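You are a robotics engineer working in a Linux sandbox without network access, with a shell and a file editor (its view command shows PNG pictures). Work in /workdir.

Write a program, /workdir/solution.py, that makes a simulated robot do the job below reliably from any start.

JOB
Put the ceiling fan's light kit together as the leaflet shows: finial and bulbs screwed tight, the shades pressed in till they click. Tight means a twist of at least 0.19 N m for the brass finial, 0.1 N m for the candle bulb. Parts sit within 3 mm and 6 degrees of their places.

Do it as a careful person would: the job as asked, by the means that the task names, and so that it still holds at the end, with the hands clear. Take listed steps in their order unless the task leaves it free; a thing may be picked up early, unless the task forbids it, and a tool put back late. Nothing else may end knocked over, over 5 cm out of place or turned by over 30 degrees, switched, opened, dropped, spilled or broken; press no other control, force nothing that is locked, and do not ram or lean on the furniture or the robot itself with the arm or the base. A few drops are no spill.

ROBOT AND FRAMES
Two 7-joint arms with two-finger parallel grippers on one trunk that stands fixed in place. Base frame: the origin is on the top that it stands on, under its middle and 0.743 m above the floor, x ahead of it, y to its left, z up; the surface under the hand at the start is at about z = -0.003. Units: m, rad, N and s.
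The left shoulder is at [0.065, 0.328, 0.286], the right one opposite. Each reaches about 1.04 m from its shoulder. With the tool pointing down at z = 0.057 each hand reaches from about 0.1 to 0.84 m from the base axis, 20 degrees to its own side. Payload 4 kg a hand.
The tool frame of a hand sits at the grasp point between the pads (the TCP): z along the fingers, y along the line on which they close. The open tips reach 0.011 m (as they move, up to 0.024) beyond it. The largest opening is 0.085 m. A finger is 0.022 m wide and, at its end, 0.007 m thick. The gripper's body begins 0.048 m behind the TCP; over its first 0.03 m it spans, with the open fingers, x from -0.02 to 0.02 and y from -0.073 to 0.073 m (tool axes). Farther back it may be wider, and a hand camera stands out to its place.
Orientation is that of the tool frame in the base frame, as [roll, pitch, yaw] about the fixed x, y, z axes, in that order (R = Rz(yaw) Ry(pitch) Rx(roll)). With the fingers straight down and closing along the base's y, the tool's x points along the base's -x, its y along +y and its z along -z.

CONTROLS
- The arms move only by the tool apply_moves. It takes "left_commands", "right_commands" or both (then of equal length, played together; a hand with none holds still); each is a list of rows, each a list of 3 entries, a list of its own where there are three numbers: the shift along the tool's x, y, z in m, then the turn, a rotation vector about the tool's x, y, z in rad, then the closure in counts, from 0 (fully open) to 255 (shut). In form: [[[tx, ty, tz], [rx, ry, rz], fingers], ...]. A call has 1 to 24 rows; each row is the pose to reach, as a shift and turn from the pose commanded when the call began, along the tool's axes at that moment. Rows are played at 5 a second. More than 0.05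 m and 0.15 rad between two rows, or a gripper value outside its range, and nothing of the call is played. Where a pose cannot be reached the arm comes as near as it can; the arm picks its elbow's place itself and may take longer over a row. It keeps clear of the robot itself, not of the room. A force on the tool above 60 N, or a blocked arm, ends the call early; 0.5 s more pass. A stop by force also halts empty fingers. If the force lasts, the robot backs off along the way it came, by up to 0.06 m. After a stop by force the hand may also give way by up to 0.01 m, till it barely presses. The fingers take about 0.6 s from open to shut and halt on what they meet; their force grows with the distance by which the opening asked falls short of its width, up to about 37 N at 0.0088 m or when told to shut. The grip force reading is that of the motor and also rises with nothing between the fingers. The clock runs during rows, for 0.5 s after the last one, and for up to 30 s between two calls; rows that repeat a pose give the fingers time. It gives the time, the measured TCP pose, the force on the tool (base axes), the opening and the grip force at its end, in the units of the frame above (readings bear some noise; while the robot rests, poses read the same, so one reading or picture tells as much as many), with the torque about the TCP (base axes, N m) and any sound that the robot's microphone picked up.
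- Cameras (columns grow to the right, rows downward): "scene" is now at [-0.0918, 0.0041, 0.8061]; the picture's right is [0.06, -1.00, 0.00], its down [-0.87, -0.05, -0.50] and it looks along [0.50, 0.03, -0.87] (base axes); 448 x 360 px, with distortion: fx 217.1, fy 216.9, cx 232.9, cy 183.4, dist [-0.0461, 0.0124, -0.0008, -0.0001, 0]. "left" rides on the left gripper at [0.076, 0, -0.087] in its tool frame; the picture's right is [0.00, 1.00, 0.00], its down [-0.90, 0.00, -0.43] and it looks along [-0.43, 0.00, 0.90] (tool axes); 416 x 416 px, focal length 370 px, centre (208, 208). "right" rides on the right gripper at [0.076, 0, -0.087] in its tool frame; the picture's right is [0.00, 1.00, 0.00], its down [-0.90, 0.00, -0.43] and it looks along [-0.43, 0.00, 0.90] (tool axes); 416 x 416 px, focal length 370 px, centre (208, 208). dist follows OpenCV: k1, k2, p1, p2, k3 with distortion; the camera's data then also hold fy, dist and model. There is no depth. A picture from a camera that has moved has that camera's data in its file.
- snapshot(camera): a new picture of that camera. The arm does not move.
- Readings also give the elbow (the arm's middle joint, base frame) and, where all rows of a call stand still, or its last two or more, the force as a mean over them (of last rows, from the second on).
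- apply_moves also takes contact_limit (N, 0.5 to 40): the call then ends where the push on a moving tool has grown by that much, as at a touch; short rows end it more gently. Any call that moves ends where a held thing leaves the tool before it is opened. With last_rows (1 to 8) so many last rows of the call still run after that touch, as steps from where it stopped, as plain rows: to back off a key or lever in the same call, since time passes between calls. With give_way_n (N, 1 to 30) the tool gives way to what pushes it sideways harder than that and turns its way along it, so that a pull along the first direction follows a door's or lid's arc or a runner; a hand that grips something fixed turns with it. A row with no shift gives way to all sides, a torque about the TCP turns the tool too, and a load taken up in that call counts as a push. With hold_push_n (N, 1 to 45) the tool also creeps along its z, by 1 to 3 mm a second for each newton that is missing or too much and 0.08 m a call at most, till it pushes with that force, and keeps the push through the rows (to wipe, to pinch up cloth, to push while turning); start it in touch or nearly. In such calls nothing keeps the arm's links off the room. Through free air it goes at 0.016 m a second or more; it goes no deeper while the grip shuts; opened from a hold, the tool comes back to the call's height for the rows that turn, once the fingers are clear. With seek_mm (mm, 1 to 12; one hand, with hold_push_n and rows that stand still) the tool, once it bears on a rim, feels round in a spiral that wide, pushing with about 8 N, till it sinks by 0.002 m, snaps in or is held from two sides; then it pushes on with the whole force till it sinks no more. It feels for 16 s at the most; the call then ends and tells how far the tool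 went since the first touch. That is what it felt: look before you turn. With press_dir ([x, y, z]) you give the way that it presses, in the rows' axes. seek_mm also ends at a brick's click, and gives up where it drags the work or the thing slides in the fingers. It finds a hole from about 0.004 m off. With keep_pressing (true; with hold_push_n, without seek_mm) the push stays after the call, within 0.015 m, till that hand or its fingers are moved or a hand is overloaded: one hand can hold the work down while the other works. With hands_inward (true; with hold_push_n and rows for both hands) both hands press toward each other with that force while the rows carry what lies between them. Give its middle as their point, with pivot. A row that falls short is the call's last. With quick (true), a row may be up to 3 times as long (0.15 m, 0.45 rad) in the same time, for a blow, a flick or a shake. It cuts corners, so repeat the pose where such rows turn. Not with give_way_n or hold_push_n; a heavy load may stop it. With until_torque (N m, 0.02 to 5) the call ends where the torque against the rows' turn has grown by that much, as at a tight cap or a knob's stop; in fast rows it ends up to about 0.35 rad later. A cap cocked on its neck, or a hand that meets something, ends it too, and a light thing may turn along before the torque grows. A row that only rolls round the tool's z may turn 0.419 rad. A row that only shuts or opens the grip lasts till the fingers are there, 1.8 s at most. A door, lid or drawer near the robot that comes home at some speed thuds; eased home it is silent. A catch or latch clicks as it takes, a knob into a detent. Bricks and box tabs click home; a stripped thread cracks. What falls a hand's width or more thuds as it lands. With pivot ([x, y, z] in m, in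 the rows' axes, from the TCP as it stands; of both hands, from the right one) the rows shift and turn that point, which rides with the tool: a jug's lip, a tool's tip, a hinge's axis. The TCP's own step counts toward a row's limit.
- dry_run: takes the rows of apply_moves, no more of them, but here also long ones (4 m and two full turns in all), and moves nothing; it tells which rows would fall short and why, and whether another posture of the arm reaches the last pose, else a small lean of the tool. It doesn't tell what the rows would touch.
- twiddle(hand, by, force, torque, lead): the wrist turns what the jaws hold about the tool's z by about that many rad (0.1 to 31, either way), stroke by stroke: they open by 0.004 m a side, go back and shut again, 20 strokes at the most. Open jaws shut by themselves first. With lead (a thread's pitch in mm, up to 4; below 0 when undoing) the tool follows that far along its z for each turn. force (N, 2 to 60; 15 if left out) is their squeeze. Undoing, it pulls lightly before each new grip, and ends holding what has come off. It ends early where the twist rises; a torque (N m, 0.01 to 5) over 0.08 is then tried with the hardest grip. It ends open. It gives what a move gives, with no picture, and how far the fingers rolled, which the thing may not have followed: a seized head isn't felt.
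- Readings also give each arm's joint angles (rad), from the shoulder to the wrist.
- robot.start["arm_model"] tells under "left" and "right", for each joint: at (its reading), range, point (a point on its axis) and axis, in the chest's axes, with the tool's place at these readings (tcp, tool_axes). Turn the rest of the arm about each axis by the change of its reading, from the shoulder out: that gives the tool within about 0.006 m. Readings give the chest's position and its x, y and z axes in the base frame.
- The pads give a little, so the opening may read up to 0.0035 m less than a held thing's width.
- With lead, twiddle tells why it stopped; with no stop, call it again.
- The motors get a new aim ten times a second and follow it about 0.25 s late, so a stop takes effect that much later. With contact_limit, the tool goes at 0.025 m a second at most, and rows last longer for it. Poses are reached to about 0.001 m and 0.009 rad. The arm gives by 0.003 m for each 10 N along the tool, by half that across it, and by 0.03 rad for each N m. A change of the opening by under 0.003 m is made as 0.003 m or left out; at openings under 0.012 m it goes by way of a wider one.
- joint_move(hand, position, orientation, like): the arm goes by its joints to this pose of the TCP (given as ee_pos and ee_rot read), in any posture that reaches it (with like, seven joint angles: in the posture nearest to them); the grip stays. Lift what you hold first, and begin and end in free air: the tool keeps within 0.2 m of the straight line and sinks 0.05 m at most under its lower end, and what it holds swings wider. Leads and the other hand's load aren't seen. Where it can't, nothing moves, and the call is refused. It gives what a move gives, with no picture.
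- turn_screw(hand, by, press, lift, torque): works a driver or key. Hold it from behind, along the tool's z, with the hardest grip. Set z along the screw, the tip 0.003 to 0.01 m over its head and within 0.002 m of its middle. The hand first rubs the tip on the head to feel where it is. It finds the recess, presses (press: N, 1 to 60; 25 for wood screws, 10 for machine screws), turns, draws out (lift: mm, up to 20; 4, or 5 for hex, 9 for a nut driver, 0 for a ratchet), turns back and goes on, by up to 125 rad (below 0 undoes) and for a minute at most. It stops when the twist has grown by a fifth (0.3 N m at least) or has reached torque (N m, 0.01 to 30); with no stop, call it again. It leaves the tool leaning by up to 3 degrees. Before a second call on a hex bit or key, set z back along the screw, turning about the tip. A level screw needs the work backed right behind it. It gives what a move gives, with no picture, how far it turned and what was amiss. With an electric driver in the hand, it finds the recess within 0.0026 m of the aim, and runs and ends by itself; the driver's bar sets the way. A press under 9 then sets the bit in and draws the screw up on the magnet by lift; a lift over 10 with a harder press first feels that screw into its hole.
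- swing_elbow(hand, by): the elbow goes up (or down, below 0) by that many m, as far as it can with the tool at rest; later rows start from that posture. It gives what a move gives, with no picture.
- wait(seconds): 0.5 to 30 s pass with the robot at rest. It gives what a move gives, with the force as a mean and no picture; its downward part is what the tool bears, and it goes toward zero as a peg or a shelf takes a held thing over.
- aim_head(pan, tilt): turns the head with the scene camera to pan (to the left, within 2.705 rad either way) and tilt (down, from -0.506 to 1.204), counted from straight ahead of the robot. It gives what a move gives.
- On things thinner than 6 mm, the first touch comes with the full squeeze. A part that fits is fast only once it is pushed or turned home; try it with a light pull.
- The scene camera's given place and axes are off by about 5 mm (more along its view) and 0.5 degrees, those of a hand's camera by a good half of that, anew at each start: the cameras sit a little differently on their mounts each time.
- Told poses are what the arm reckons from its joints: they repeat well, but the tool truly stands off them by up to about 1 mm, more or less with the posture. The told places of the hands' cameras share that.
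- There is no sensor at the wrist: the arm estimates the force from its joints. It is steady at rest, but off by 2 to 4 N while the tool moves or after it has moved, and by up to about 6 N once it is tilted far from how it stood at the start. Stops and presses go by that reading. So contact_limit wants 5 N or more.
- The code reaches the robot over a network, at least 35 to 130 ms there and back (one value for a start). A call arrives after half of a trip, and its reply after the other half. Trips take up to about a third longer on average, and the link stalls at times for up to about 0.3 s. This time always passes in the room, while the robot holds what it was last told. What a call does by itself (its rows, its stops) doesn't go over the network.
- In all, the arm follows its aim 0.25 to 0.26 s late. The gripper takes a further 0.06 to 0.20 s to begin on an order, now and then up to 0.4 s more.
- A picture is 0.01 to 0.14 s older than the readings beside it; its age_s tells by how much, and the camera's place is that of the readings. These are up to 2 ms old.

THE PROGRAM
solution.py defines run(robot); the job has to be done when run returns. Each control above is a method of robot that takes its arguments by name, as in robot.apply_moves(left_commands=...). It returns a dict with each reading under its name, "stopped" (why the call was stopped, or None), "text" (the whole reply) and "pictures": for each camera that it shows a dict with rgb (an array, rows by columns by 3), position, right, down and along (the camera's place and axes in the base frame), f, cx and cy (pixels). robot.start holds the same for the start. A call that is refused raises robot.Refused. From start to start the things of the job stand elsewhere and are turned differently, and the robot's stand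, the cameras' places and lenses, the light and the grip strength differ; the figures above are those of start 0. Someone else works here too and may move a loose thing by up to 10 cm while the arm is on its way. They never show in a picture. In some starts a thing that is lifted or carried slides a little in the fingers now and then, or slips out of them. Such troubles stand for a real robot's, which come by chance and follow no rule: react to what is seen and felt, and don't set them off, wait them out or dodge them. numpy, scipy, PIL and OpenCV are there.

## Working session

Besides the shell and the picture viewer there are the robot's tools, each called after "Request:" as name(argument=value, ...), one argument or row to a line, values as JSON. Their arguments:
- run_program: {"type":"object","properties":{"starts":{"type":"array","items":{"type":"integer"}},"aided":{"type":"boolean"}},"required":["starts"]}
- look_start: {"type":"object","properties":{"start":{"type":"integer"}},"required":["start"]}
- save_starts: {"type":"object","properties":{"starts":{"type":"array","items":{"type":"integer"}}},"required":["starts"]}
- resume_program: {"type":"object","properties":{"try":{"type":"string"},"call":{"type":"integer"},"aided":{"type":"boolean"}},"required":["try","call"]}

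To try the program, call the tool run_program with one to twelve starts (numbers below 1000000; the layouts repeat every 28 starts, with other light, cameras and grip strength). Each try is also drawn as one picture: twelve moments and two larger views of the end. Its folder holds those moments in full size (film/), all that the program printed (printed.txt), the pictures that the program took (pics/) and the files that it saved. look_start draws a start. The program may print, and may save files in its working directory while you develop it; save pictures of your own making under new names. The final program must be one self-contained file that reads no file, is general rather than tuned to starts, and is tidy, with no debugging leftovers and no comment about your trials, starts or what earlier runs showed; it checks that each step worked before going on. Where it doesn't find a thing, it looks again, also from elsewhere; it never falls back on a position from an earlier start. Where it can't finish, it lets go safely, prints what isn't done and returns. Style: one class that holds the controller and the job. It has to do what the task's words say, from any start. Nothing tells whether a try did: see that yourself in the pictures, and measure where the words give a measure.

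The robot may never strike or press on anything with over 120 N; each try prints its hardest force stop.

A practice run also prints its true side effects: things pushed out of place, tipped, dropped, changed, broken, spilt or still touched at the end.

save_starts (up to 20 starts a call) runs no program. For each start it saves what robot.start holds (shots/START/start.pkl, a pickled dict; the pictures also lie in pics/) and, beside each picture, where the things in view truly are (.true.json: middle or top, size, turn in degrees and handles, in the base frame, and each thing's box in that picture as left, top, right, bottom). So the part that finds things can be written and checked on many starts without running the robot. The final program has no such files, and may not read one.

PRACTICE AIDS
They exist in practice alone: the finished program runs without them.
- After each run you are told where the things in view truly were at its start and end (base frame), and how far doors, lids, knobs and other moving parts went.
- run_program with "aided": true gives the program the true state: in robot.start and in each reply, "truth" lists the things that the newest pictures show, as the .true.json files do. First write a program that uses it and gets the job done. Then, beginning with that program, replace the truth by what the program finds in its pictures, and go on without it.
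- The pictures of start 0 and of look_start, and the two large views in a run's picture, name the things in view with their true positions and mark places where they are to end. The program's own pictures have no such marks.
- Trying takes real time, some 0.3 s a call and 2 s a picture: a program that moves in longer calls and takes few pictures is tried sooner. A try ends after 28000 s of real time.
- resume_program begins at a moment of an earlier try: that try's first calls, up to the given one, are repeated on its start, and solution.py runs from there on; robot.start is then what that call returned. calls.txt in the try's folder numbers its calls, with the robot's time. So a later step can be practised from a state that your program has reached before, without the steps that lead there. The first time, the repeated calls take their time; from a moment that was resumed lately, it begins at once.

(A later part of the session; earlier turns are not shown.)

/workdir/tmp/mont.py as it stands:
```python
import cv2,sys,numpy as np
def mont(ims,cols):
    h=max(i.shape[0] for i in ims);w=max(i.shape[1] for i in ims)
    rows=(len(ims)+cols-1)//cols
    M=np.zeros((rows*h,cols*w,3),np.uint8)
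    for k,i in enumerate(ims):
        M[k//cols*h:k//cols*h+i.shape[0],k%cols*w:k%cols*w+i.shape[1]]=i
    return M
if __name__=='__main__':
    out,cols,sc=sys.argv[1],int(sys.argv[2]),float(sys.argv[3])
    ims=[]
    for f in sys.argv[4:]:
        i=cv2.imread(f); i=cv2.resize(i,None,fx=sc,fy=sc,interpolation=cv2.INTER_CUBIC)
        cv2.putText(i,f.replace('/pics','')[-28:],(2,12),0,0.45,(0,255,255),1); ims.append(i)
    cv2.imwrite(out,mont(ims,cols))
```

View /workdir/tmp/a.png

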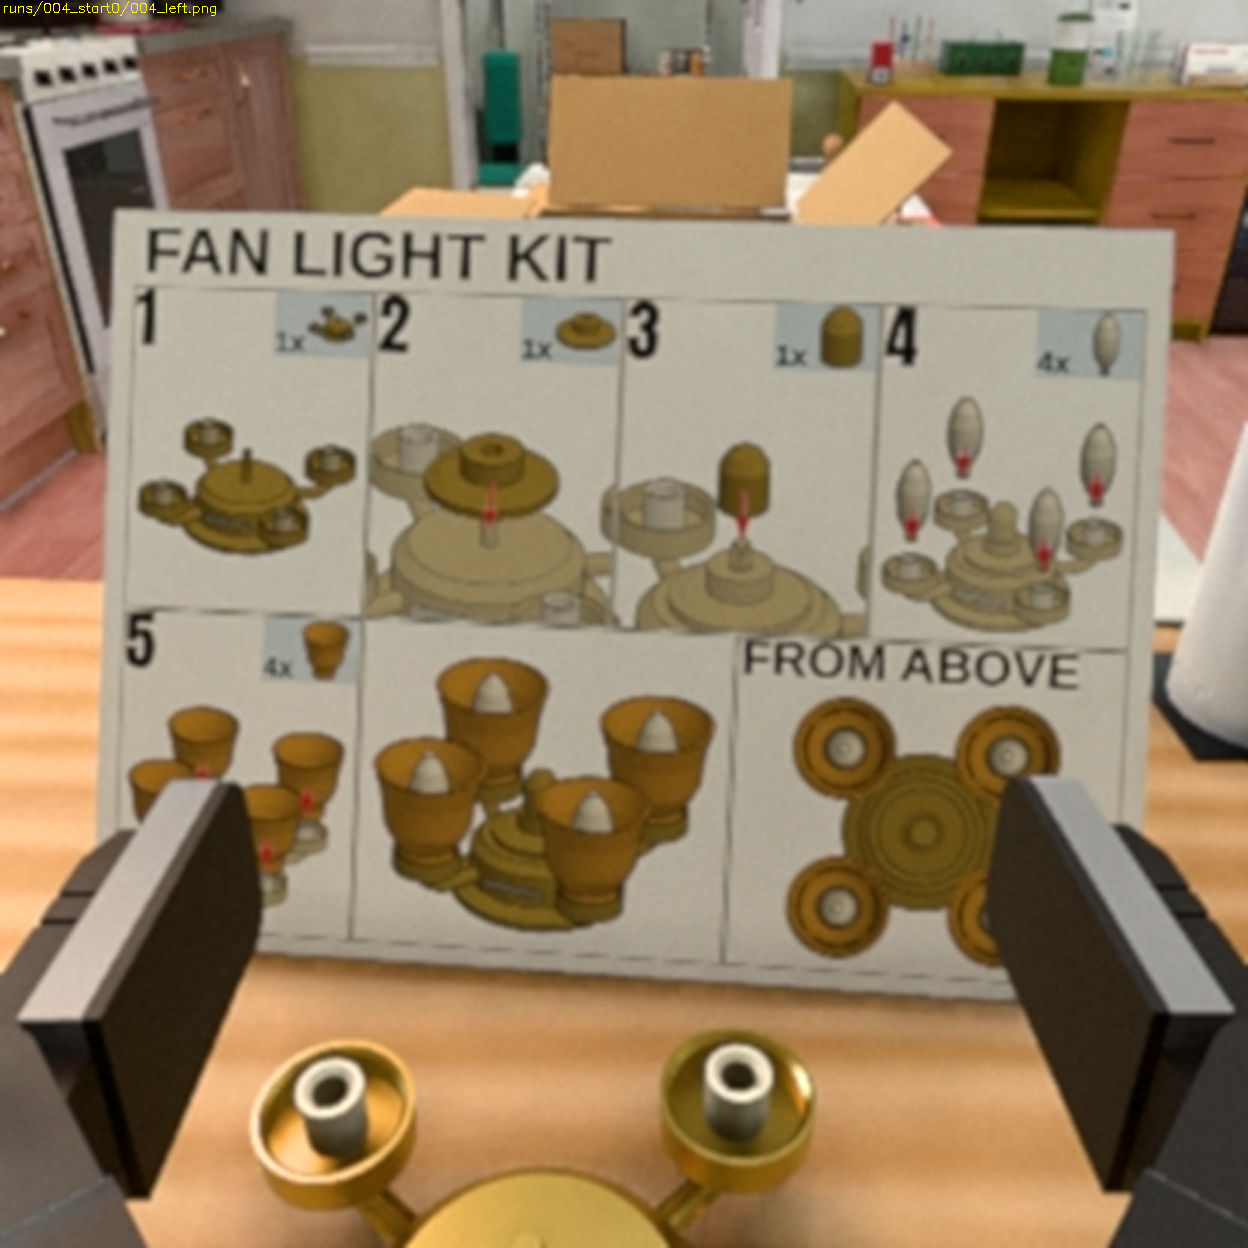

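View /workdir/tmp/b.png

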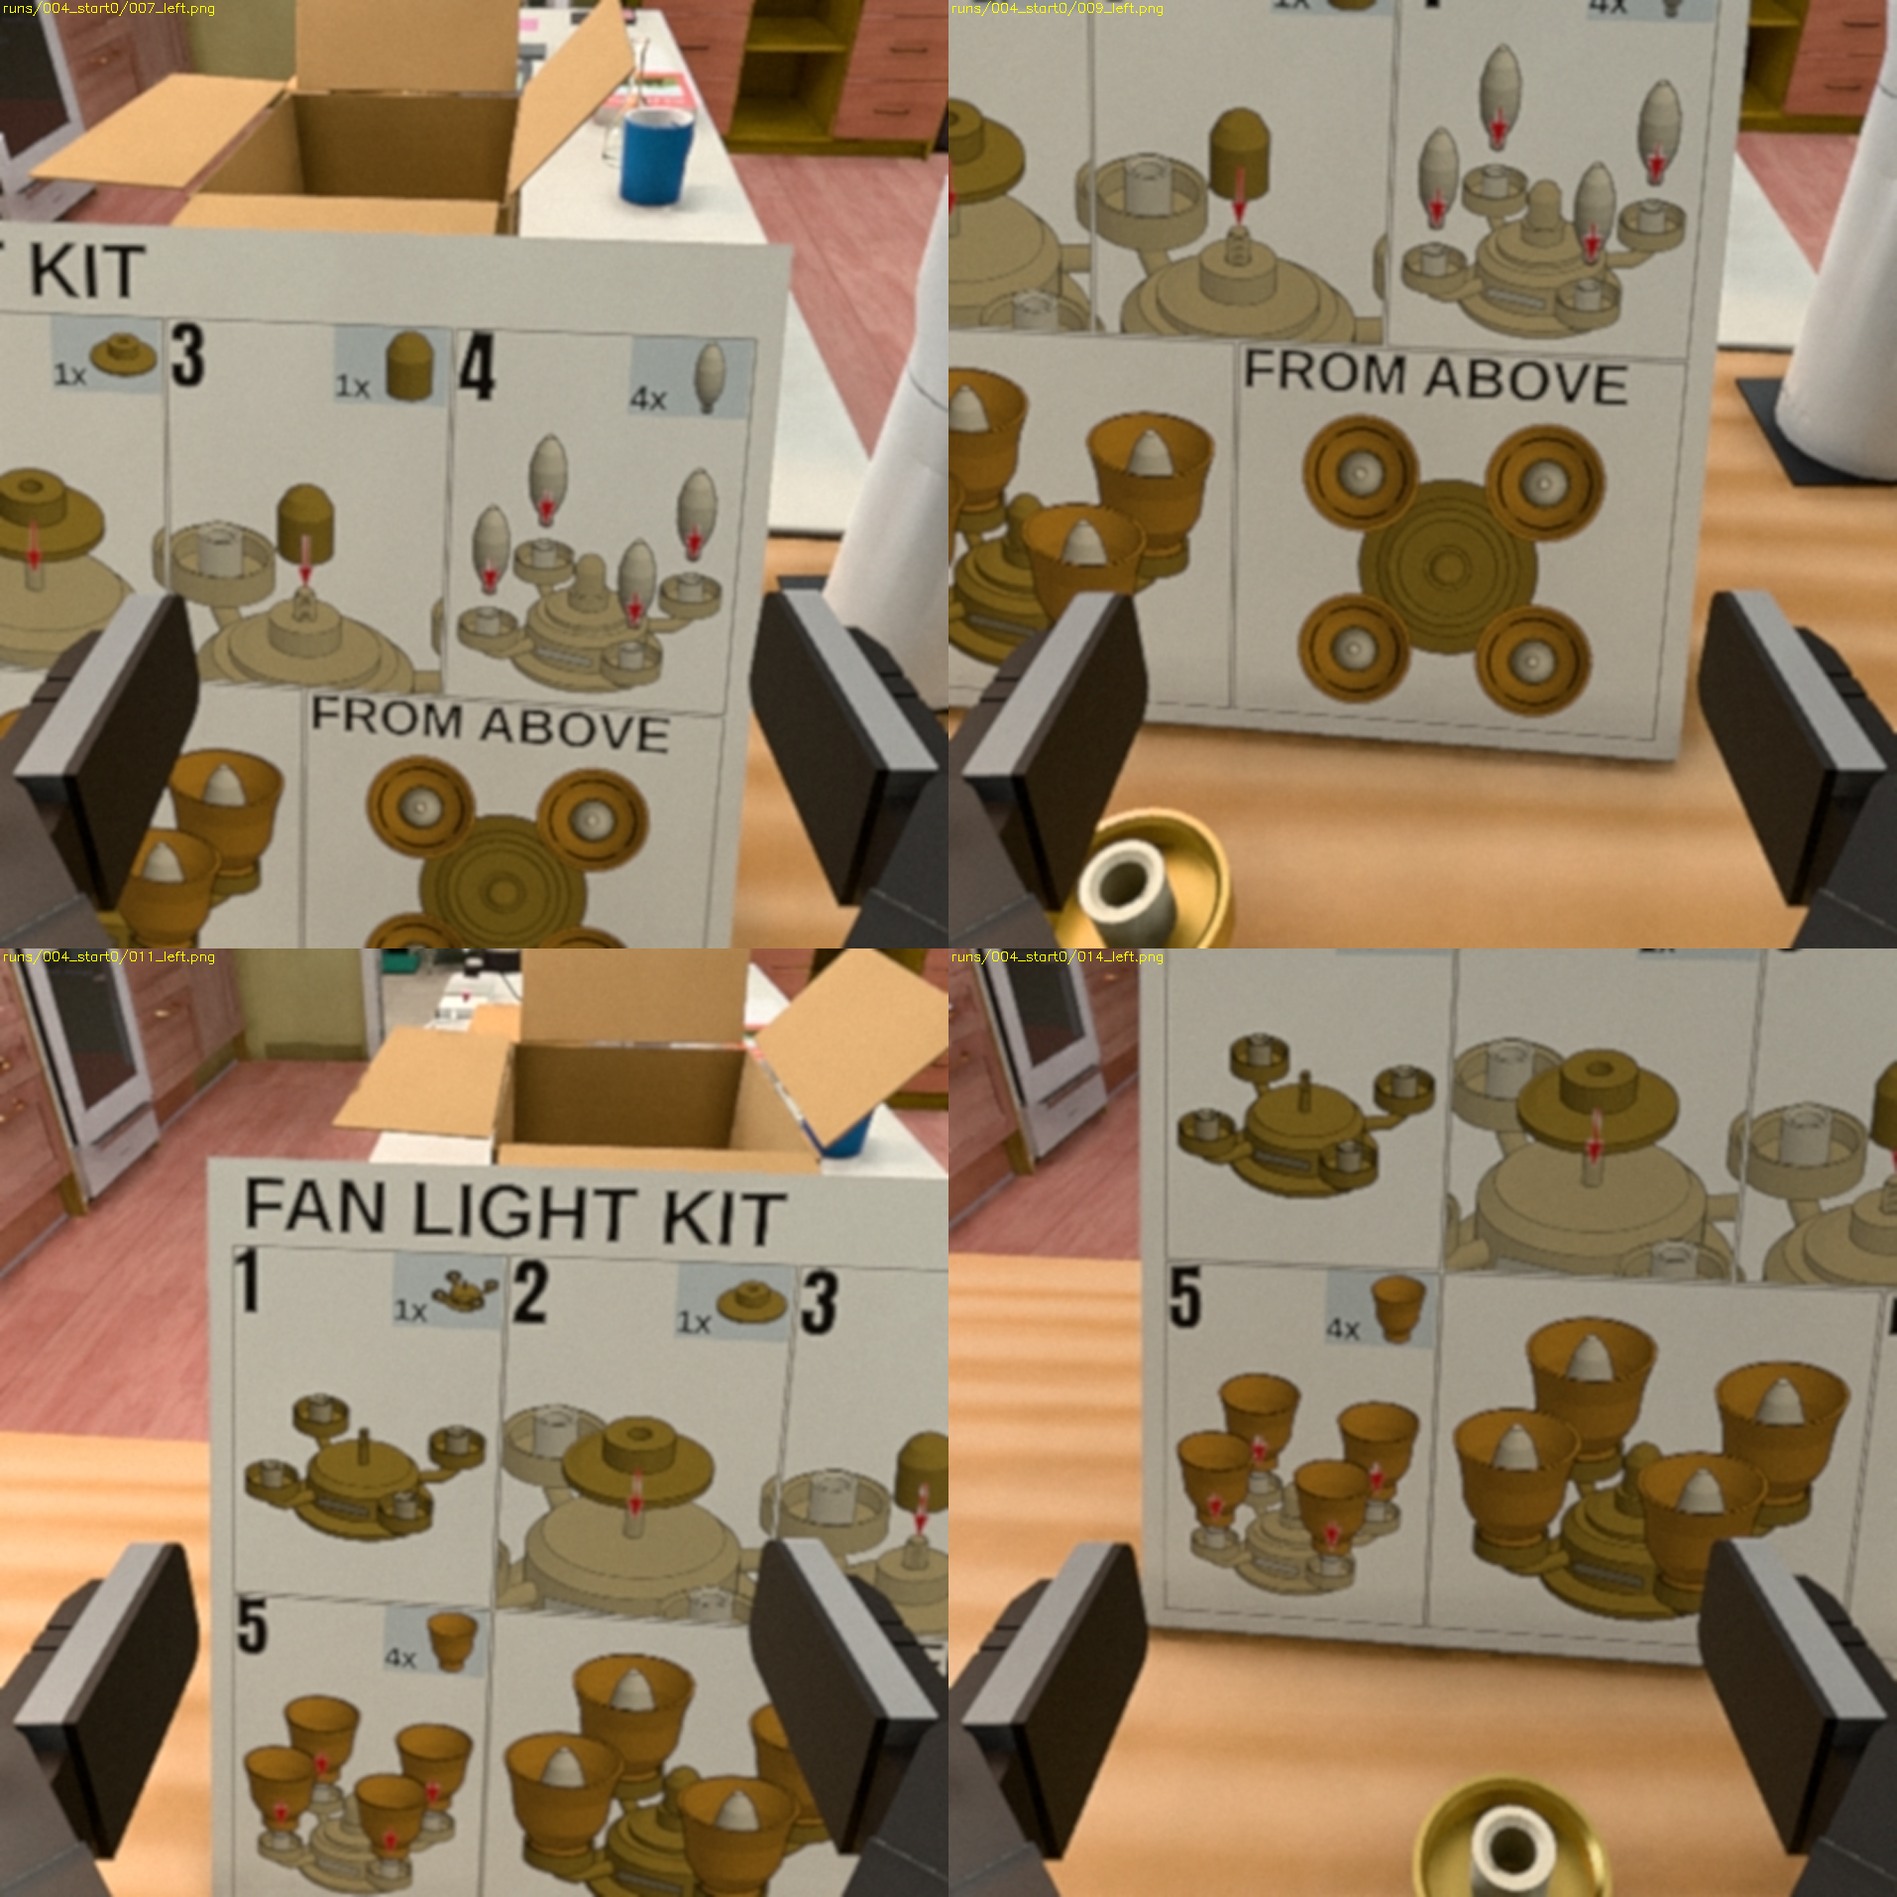

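View /workdir/tmp/c.png

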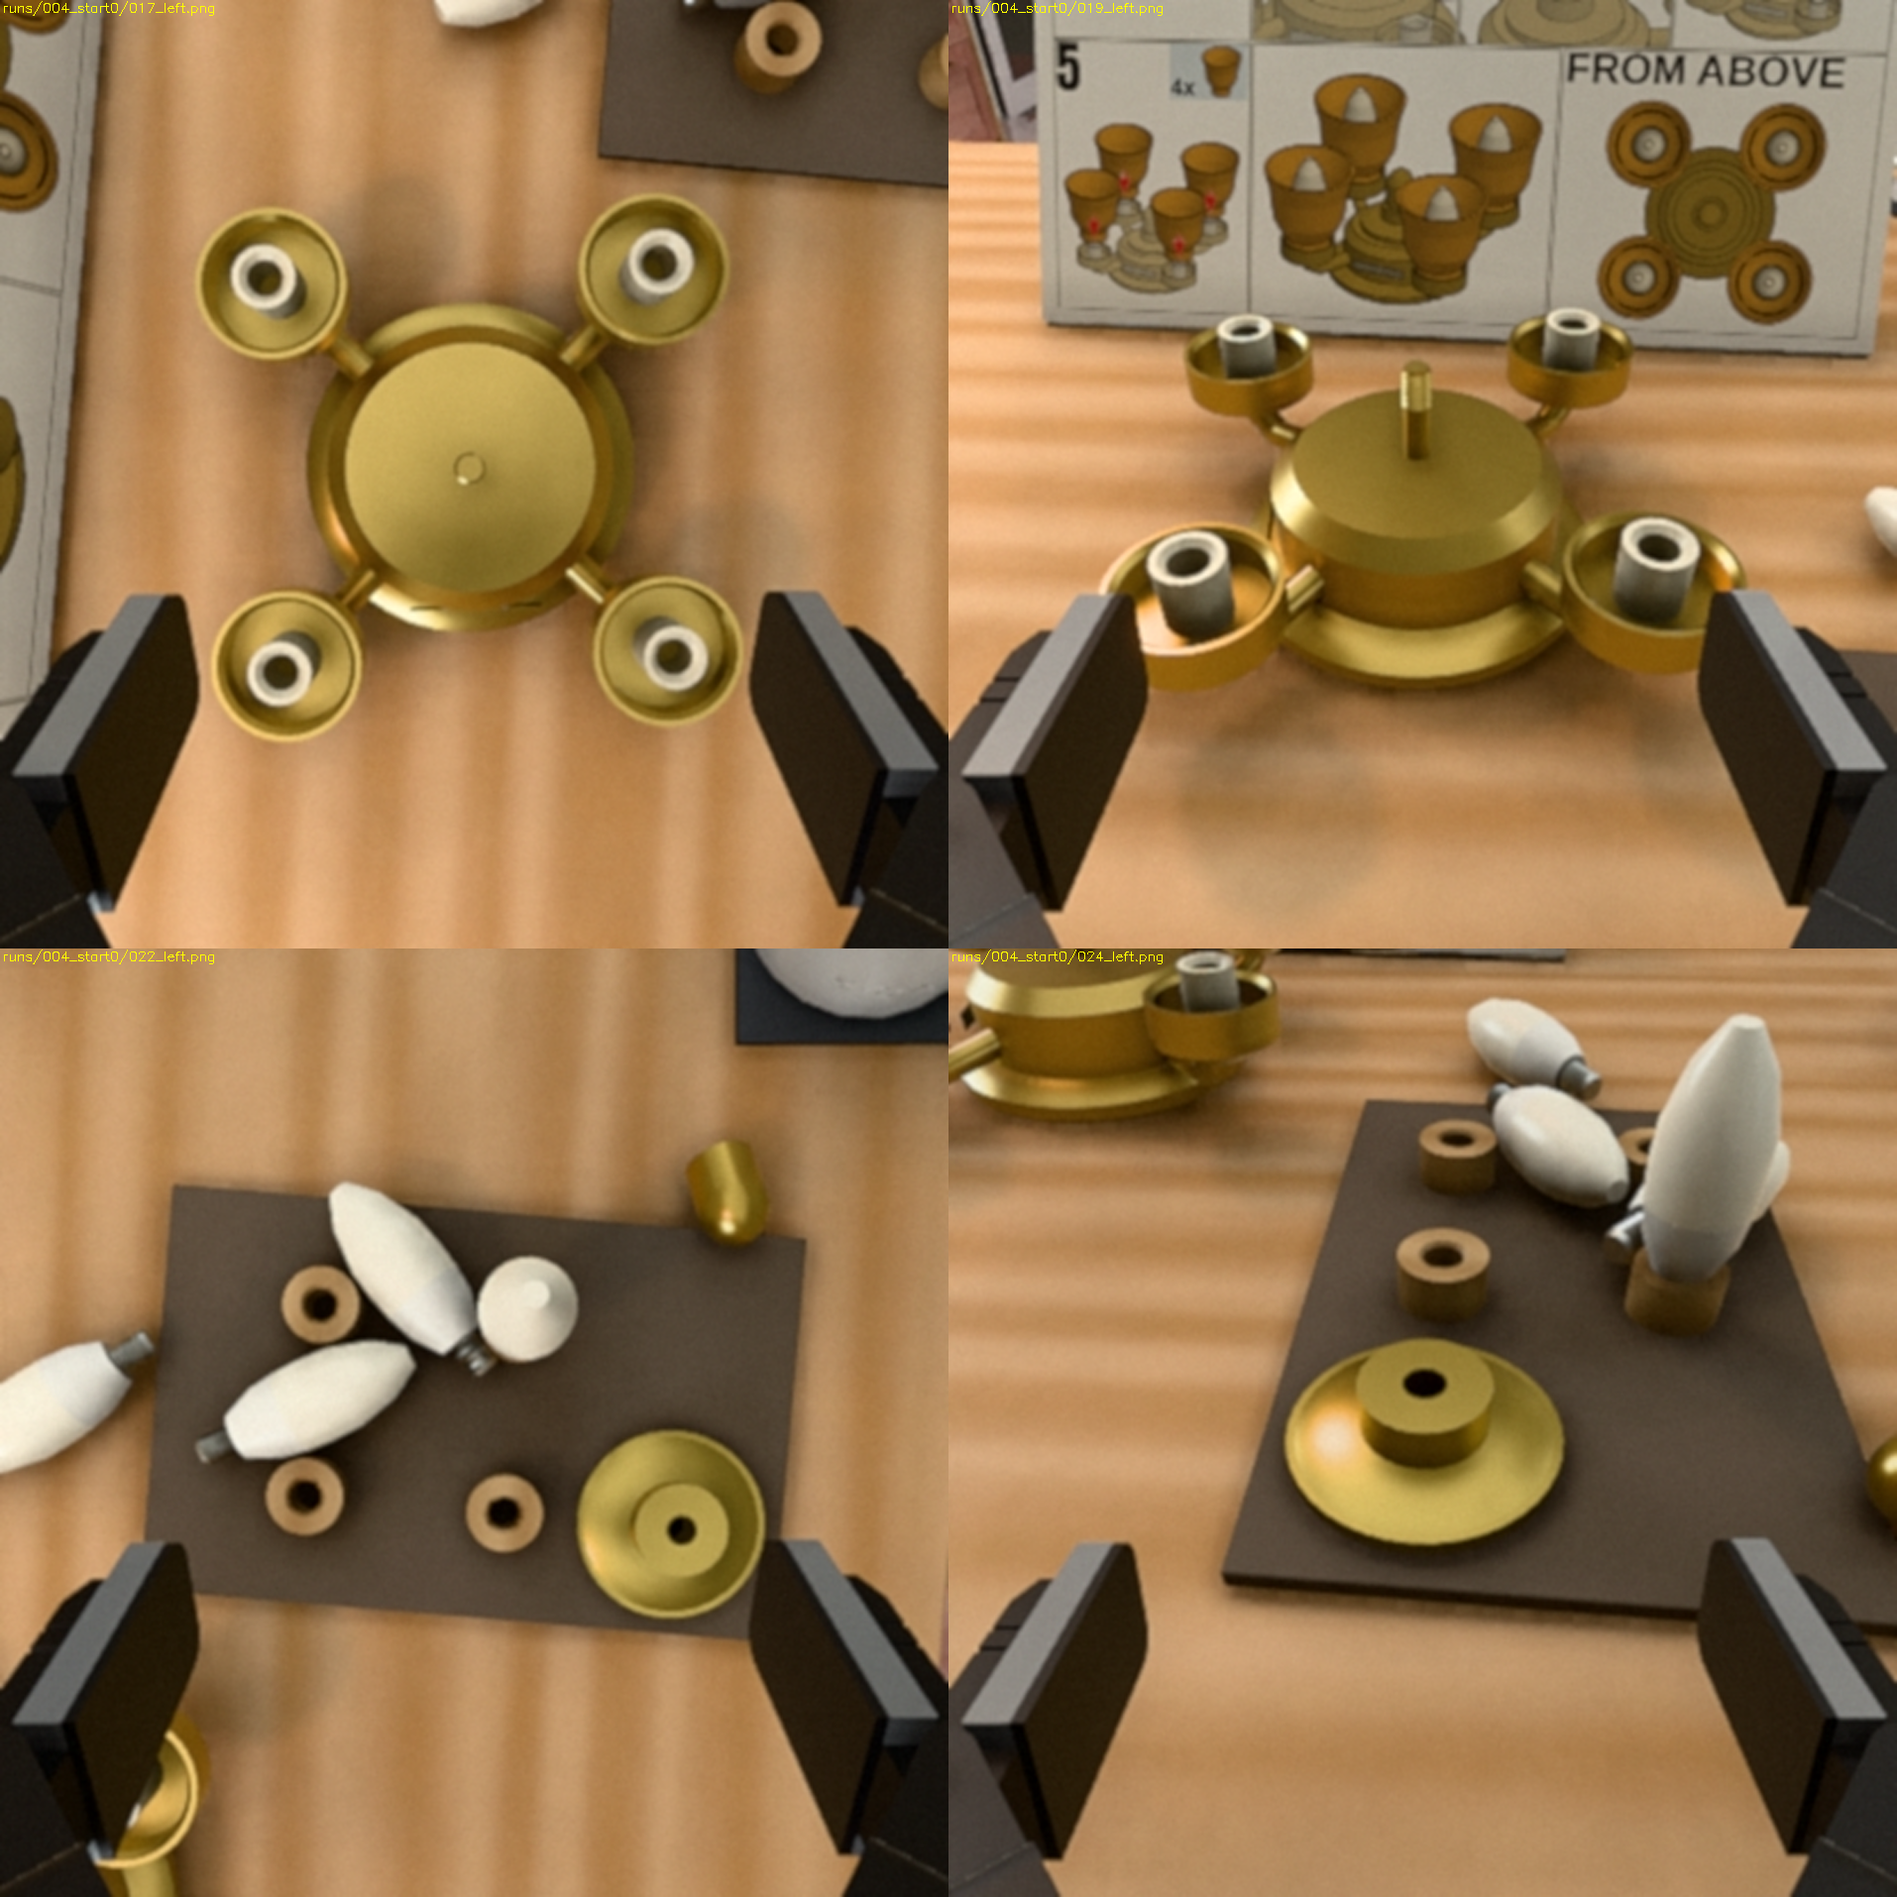

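```bash
cd /workdir; mkdir -p dev; cat > dev/base.py <<'E'
import numpy as np, cv2, time, pickle
from scipy.spatial.transform import Rotation as Rot
np.set_printoptions(precision=4, suppress=True, linewidth=160)
UP=np.array([0,0,1.0])
CAM_AT=np.array([0.076,0,-0.087])
CAM_AXES=np.column_stack([[0,1,0],[-0.9026,0,-0.4305],[-0.4305,0,0.9026]])
def unit(v): v=np.asarray(v,float); return v/np.linalg.norm(v)
def turn(v): return cv2.Rodrigues(np.asarray(v,float))[0]
def flat(a): return np.array([np.cos(a),np.sin(a),0.0])
def frame(z,x):
    z=unit(z); x=unit(x-z*(z@x)); return np.column_stack([x,np.cross(z,x),z])
def cam_pose(target, eye, up):
    a=unit(np.array(target,float)-eye)
    d=-np.array(up,float); d=unit(d-a*(d@a))
    R=np.column_stack([np.cross(d,a),d,a])@CAM_AXES.T
    return np.array(eye)-R@CAM_AT,R
class Base:
    def __init__(self, robot):
        self.robot=robot; self.now=robot.start
        m=pickle.load(open('/workdir/shots/0/start.pkl','rb'))['arm_model'] if 'arm_model' not in robot.start else robot.start['arm_model']
        self.arm={h:{k:np.array(v) for k,v in m[h].items()} for h in m}
        self.chest=np.array(robot.start['chest position'])
        self.closure={h:self.counts(self.now[h+'_gripper_width']) if self.now[h+'_grasp_force']<5 else 255 for h in m}
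        self.log=[]
    def counts(self,w): return int(np.clip(round(255*(1-w/0.085)),0,255))
    def call(self,name,**kw):
        r=getattr(self.robot,name)(**kw)
        if 't' in r: self.now=r
        return r
    def pose(self,h):
        return np.array(self.now[h+'_ee_pos']),Rot.from_euler('xyz',self.now[h+'_ee_rot']).as_matrix()
    def joints(self,h): return np.array(self.now[h+'_joint angles'])
    def fk(self,h,q):
        a=self.arm[h]; R=np.eye(3); t=self.chest.copy(); pts=[];axs=[]
        for p,ax,d in zip(a['point'],a['axis'],q-a['at']):
            pts.append(R@p+t); axs.append(R@ax)
            Rn=R@turn(ax*d); t=pts[-1]-Rn@p; R=Rn
        return R@a['tcp']+t,R@a['tool_axes'].T,np.array(pts),np.array(axs)
    def ik(self,h,p,R,q,margin=0.12):
        lo,hi=self.arm[h]['range'].T+np.array([[margin],[-margin]])
        q=np.clip(q,lo,hi)
        for it in range(60):
            tp,tR,pts,axs=self.fk(h,q)
            e=np.r_[p-tp,0.3*Rot.from_matrix(R@tR.T).as_rotvec()]
            J=np.vstack([np.cross(axs,tp-pts).T,0.3*axs.T])
            pull=np.zeros(7); pull[2]=-0.3*q[2]
            pull+=0.5*(np.maximum(lo+0.3-q,0)-np.maximum(q-hi+0.3,0))
            if it>45: pull*=0
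            Ji=J.T@np.linalg.inv(J@J.T+1e-4*np.eye(6))
            dq=Ji@e+pull-np.linalg.pinv(J)@(J@pull)
            if np.abs(dq).max()<2e-3: break
            q=np.clip(q+dq*min(1,0.4/np.abs(dq).max()),lo,hi)
        return q if np.linalg.norm(e)<1.5e-3 else None
    def posture(self,h,p,R):
        w=p-0.31*R[:,2]-self.arm[h]['point'][1]-self.chest
        az=np.arctan2(w[1],w[0])*self.arm[h]['axis'][0][2]
        best=None
        for j7 in (0,2,-2):
            q=self.ik(h,p,R,np.array([az,0.4,0,1.5,0,1.2,j7]))
            if q is not None:
                c=abs(q[2])*2+0.3*abs(q[4])+0.05*abs(q[6]-self.joints(h)[6])
                if best is None or c<best[0]: best=(c,q)
        return None if best is None else best[1]
    def jump(self,h,p,R):
        q=self.posture(h,p,R)
        if q is None: print('no ik',h,p); return False
        try:
            t=self.now['t']; q0=self.joints(h)
            r=self.call('joint_move',hand=h,position=list(map(float,p)),orientation=Rot.from_matrix(R).as_euler('xyz').tolist(),like=q.tolist())
        except self.robot.Refused as e:
            print('refused',h,p,q,e); return False
        if np.abs(self.joints(h)-q).max()>0.15 or r['stopped']: print('jump',h,p,'asked',q,'got',self.joints(h),r['stopped'])
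        return not r['stopped']
    def move(self,h,p=None,R=None,width=None,step=0.03,ang=0.12,hold=0,**kw):
        p0,R0=self.pose(h)
        p=p0 if p is None else np.array(p,float); R=R0 if R is None else R
        if width is not None: self.closure[h]=self.counts(width)
        d=R0.T@(p-p0); w=Rot.from_matrix(R0.T@R).as_rotvec()
        n=max(1,int(np.ceil(max(np.linalg.norm(d)/step,np.linalg.norm(w)/ang))))
        m=min(n,24-hold)
        rows=[[(d*min(k,m)/n).tolist(),(w*min(k,m)/n).tolist(),self.closure[h]] for k in range(1,m+1+hold)]
        r=self.call('apply_moves',**{h+'_commands':rows},**kw)
        if m<n and not r['stopped']: return self.move(h,p,R,None,step,ang,hold,**kw)
        return r
    def snap(self,h,tag=''):
        r=self.robot.snapshot(camera=h); v=dict(r['pictures'][h]); v['tag']=tag; v['cam']=h; v['truth']=r.get('truth')
        if h!='scene': v['tool']=self.pose(h); v['q']=self.joints(h); v['width']=self.now[h+'_gripper_width']
        self.log.append(v); self.truth=r.get('truth')
        return v
    def save(self): pickle.dump(self.log,open('views.pkl','wb'))
    def say(self,h,tag,r=None):
        r=r or self.now
        extra=[l for l in r['text'].split('\n') if not l.startswith(('left','right','chest','head','t:'))]
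        print(tag,'t',r['t'],'p',r[h+'_ee_pos'],'rot',r[h+'_ee_rot'],'F',r[h+'_ft_force'],'M',r[h+'_moment'],'w',r[h+'_gripper_width'],'g',r[h+'_grasp_force'],'stop',r['stopped'],extra or '')
    def things(self,name,truth=None):
        return [t for t in (truth or self.robot.start['truth']) if name in t['name']]
E
cat > dev/e1.py <<'E'
def run(robot):
    b=Base(robot)
    F=np.array(b.things('fitter')[0]['centre']); B=np.array(b.things('bulb board')[0]['centre'])
    def look(h,t,eye,up,tag):
        p,R=cam_pose(t,np.array(eye,float),up)
        if b.jump(h,p,R): b.snap(h,tag); print(tag,b.joints(h),b.pose(h)[0]-p,Rot.from_matrix(b.pose(h)[1]@R.T).as_rotvec())
    for h in ('left','right'):
        p,R=b.pose(h); b.move(h,[p[0],p[1],0.45])
    b.jump('right',np.array([0.3,-0.35,0.5]),frame(-UP,flat(0)))
    b.jump('left',np.array([0.35,0.55,0.45]),frame(-UP,flat(0)))
    b.snap('scene')
    look('left',[0.76,0.16,0],[0.70,0.2,0.45],[1,0,0],'shades')
    for i in range(2):
        S=np.array(b.things('shade')[1]['centre'])
        look('left',S,S+[[-0.02,0,0.3],[0.0,0.22,0.16]][i],[[1,0,0],[0,0,1]][i],'shade')
    look('left',[0.48,0.1,0],[0.5,0.11,0.5],[1,0,0],'mid')
    for a in (-150,-90,-30,30,80):
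        u=flat(np.radians(a))
        look('left',F,F+0.10*u+[0,0,0.27],u,'fit%d'%a)
    look('left',F,F+[0,0.22,0.17],[0,0,1],'fitside')
    look('left',F,F+[-0.10,0.12,0.24],[0,0,1],'fitside')
    p,R=b.pose('left'); b.move('left',[p[0],p[1],0.35])
    b.jump('left',np.array([0.35,0.6,0.45]),frame(-UP,flat(0)))
    look('right',[0.2,0.16,0],[0.24,0.08,0.48],[0,1,0],'board')
    look('right',B,B+[0,-0.02,0.3],[0,1,0],'board')
    look('right',B,B+[0.1,0,0.25],[1,0.3,0],'board')
    look('right',B,B+[0.0,-0.15,0.2],[0,0,1],'board')
    for w in (0.07,0.06,0.05,0.04,0.03,0.02,0.01,0.0):
        r=b.move('right',width=w,hold=1); b.say('right','w%d'%b.closure['right'])
        if w in (0.06,0.03,0.0): b.snap('right','fingers')
    b.save()
E
cat dev/base.py dev/e1.py > solution.py
```

```text
(no output)
```

Request:
run_program(
  starts=[3],
  aided=true,
)

```text
start 3: the program ran to its end; ended at 99 s after 42 calls; force stops 0; side effects: none; picture: runs/005_start3/film.png
truly, at the start (base frame, m): fan light fitter middle [0.467, 0.048, 0.039], turned -155.0 degrees; brass centre cover middle [0.282, 0.291, 0.015], turned 180.0 degrees; brass finial middle [0.199, 0.291, 0.021], turned 180.0 degrees; candle bulb middle [0.281, 0.226, 0.047], turned 180.0 degrees; candle bulb middle [0.143, 0.091, 0.014], turned 99.0 degrees; candle bulb middle [0.079, 0.186, 0.014], turned -51.0 degrees; candle bulb middle [0.229, 0.117, 0.019], turned 60.0 degrees; amber tulip shade middle [0.894, 0.22, 0.045], turned -124.0 degrees; amber tulip shade middle [0.753, 0.205, 0.045], turned 103.0 degrees; amber tulip shade middle [0.814, 0.054, 0.045], turned 166.0 degrees; amber tulip shade middle [0.69, 0.069, 0.045], turned -141.0 degrees; fan light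 leaflet middle [0.542, -0.239, 0.131], turned 162.0 degrees; bulb board middle [0.246, 0.212, 0.009], turned 180.0 degrees; shade board middle [0.766, 0.133, 0.001], turned 166.0 degrees
truly, at the end (base frame, m): fan light fitter middle [0.467, 0.048, 0.039], turned -155.0 degrees; brass centre cover middle [0.282, 0.291, 0.015], turned 180.0 degrees; brass finial middle [0.199, 0.291, 0.021], turned 180.0 degrees; candle bulb middle [0.281, 0.226, 0.047], turned 180.0 degrees; candle bulb middle [0.143, 0.091, 0.014], turned 99.0 degrees; candle bulb middle [0.079, 0.186, 0.014], turned -51.0 degrees; candle bulb middle [0.229, 0.117, 0.019], turned 60.0 degrees; amber tulip shade middle [0.894, 0.22, 0.045], turned -124.0 degrees; bulb board middle [0.246, 0.212, 0.009], turned 180.0 degrees
truly, parts that move: keep carton short first flap turns from 0 (shut) to 190 (open) degrees: 166.2 at the start, 166.2 to 166.2 on the way, 166.2 at the end
019  1.442  0.173  0.63  -0.351] [ 0.0003 -0.0001  0.0001] [-0.0031 -0.0004 -0.0038]
no ik left [0.753  0.3534 0.1144]
mid [ 0.627  0.098 -0.028  1.569  0.253  1.141 -0.721] [-0.0006  0.0002  0.0006] [-0.0026 -0.005  -0.0047]
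fit-150 [ 0.609  0.513 -0.002  1.478 -0.087  1.189  2.039] [ 0.0003 -0.0001 -0.0002] [0.0002 0.0009 0.0029]
fit-90 [ 0.604  0.522 -0.014  1.463 -0.073  1.103  0.99 ] [ 0.0002 -0.0003  0.0003] [ 0.0003 -0.0016 -0.0021]
fit-30 [ 0.604  0.524  0.007  1.459  0.     1.066 -0.073] [0.0003 0.0001 0.0007] [-0.0044 -0.0005 -0.0017]
fit30 [ 0.613  0.518  0.031  1.468  0.068  1.115 -1.138] [-0.0004  0.0001  0.0001] [-0.003   0.0021 -0.0017]
fit80 [ 0.618  0.51   0.038  1.485  0.066  1.182 -2.007] [-0.0003 -0.0004 -0.0003] [-0.0036 -0.001  -0.0024]
fitside [-0.55   1.091 -0.218  1.836 -1.031  1.293  2.841] [-0.0001 -0.0005 -0.0002] [-0.0001  0.0043  0.0047]
no ik left [0.3891 0.1414 0.1688]
jump right [0.2305 0.0675 0.3656] asked [ 0.8454 -0.0234 -0.0056  1.8788 -0.5655  0.9279  0.9563] got [ 0.583 -0.017 -0.264  1.869 -0.569  0.932  0.956] None
board [ 0.583 -0.017 -0.264  1.869 -0.569  0.932  0.956] [0.0003 0.0006 0.0004] [-0.0013 -0.0005 -0.0053]
board [ 1.037  0.391 -0.056  1.908 -0.511  0.436  0.908] [-0.0005  0.0004 -0.0001] [-0.0036 -0.0005 -0.0031]
board [ 1.168  0.651 -0.016  1.408  0.002  0.946 -0.888] [-0.0004 -0.0001 -0.0001] [-0.0033 -0.0001  0.0036]
no ik right [0.246  0.1038 0.1013]
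w45 t 90.0 p [0.2768, 0.2023, 0.1665] rot [-3.03, -0.08, 0.279] F [-1.4, -0.8, -0.1] M [0.2, -0.21, -0.05] w 0.0704 g 0.1 stop None 
w75 t 91.2 p [0.2768, 0.2023, 0.1664] rot [-3.03, -0.08, 0.279] F [-1.4, -0.8, -0.1] M [0.2, -0.21, -0.05] w 0.0605 g 0.1 stop None 
w105 t 92.5 p [0.2768, 0.2023, 0.1664] rot [-3.03, -0.08, 0.279] F [-1.2, -0.8, 0.0] M [0.21, -0.19, -0.04] w 0.0503 g 0.0 stop None 
w135 t 93.7 p [0.2768, 0.2023, 0.1664] rot [-3.03, -0.08, 0.279] F [-1.4, -0.7, 0.0] M [0.19, -0.21, -0.04] w 0.0405 g 0.0 stop None 
w165 t 94.9 p [0.2768, 0.2023, 0.1664] rot [-3.03, -0.08, 0.279] F [-1.4, -0.8, -0.2] M [0.2, -0.21, -0.05] w 0.0303 g 0.0 stop None 
w195 t 96.5 p [0.2768, 0.2023, 0.1663] rot [-3.03, -0.08, 0.279] F [-1.4, -0.7, -0.1] M [0.19, -0.22, -0.05] w 0.0204 g 0.1 stop None 
w225 t 97.7 p [0.2767, 0.2023, 0.1663] rot [-3.03, -0.08, 0.279] F [-1.4, -0.7, 0.0] M [0.19, -0.22, -0.05] w 0.0105 g 0.1 stop None 
w255 t 98.9 p [0.2768, 0.2021, 0.1674] rot [-3.03, -0.08, 0.279] F [-1.3, -0.2, -0.3] M [0.1, -0.19, -0.04] w 0.0 g 66.6 stop None
```

```bash
cd /workdir; ls runs/005_start3; head -5 runs/005_start3/printed.txt; cat > tmp/views.py <<'E'
import sys,pickle,cv2
sys.path.insert(0,'/workdir/tmp')
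from mont import mont
V=pickle.load(open(sys.argv[1]+'/views.pkl','rb'))
cols,sc=int(sys.argv[2]),float(sys.argv[3])
idx=[int(a) for a in sys.argv[4:]] or range(len(V))
ims=[]
for k in idx:
    v=V[k]; i=cv2.resize(v['rgb'][...,::-1],None,fx=sc,fy=sc,interpolation=cv2.INTER_CUBIC)
    cv2.putText(i,f"{k} {v['cam']} {v['tag']}",(2,14),0,0.5,(0,255,255),1); ims.append(i)
cv2.imwrite('/workdir/tmp/v.png',mont(ims,cols))
E
python3 tmp/views.py runs/005_start3 4 1.15
```

```text
calls.txt
film
film.png
pics
printed.txt
solution.py
views.pkl
shades [ 0.253  0.407  0.002  1.414  0.101  0.747 -0.333] [ 0.0003 -0.0005 -0.0006] [0.005  0.0028 0.0017]
shade [ 0.251  0.578  0.019  1.442  0.173  0.63  -0.351] [ 0.0003 -0.0001  0.0001] [-0.0031 -0.0004 -0.0038]
no ik left [0.753  0.3534 0.1144]
mid [ 0.627  0.098 -0.028  1.569  0.253  1.141 -0.721] [-0.0006  0.0002  0.0006] [-0.0026 -0.005  -0.0047]
fit-150 [ 0.609  0.513 -0.002  1.478 -0.087  1.189  2.039] [ 0.0003 -0.0001 -0.0002] [0.0002 0.0009 0.0029]
```

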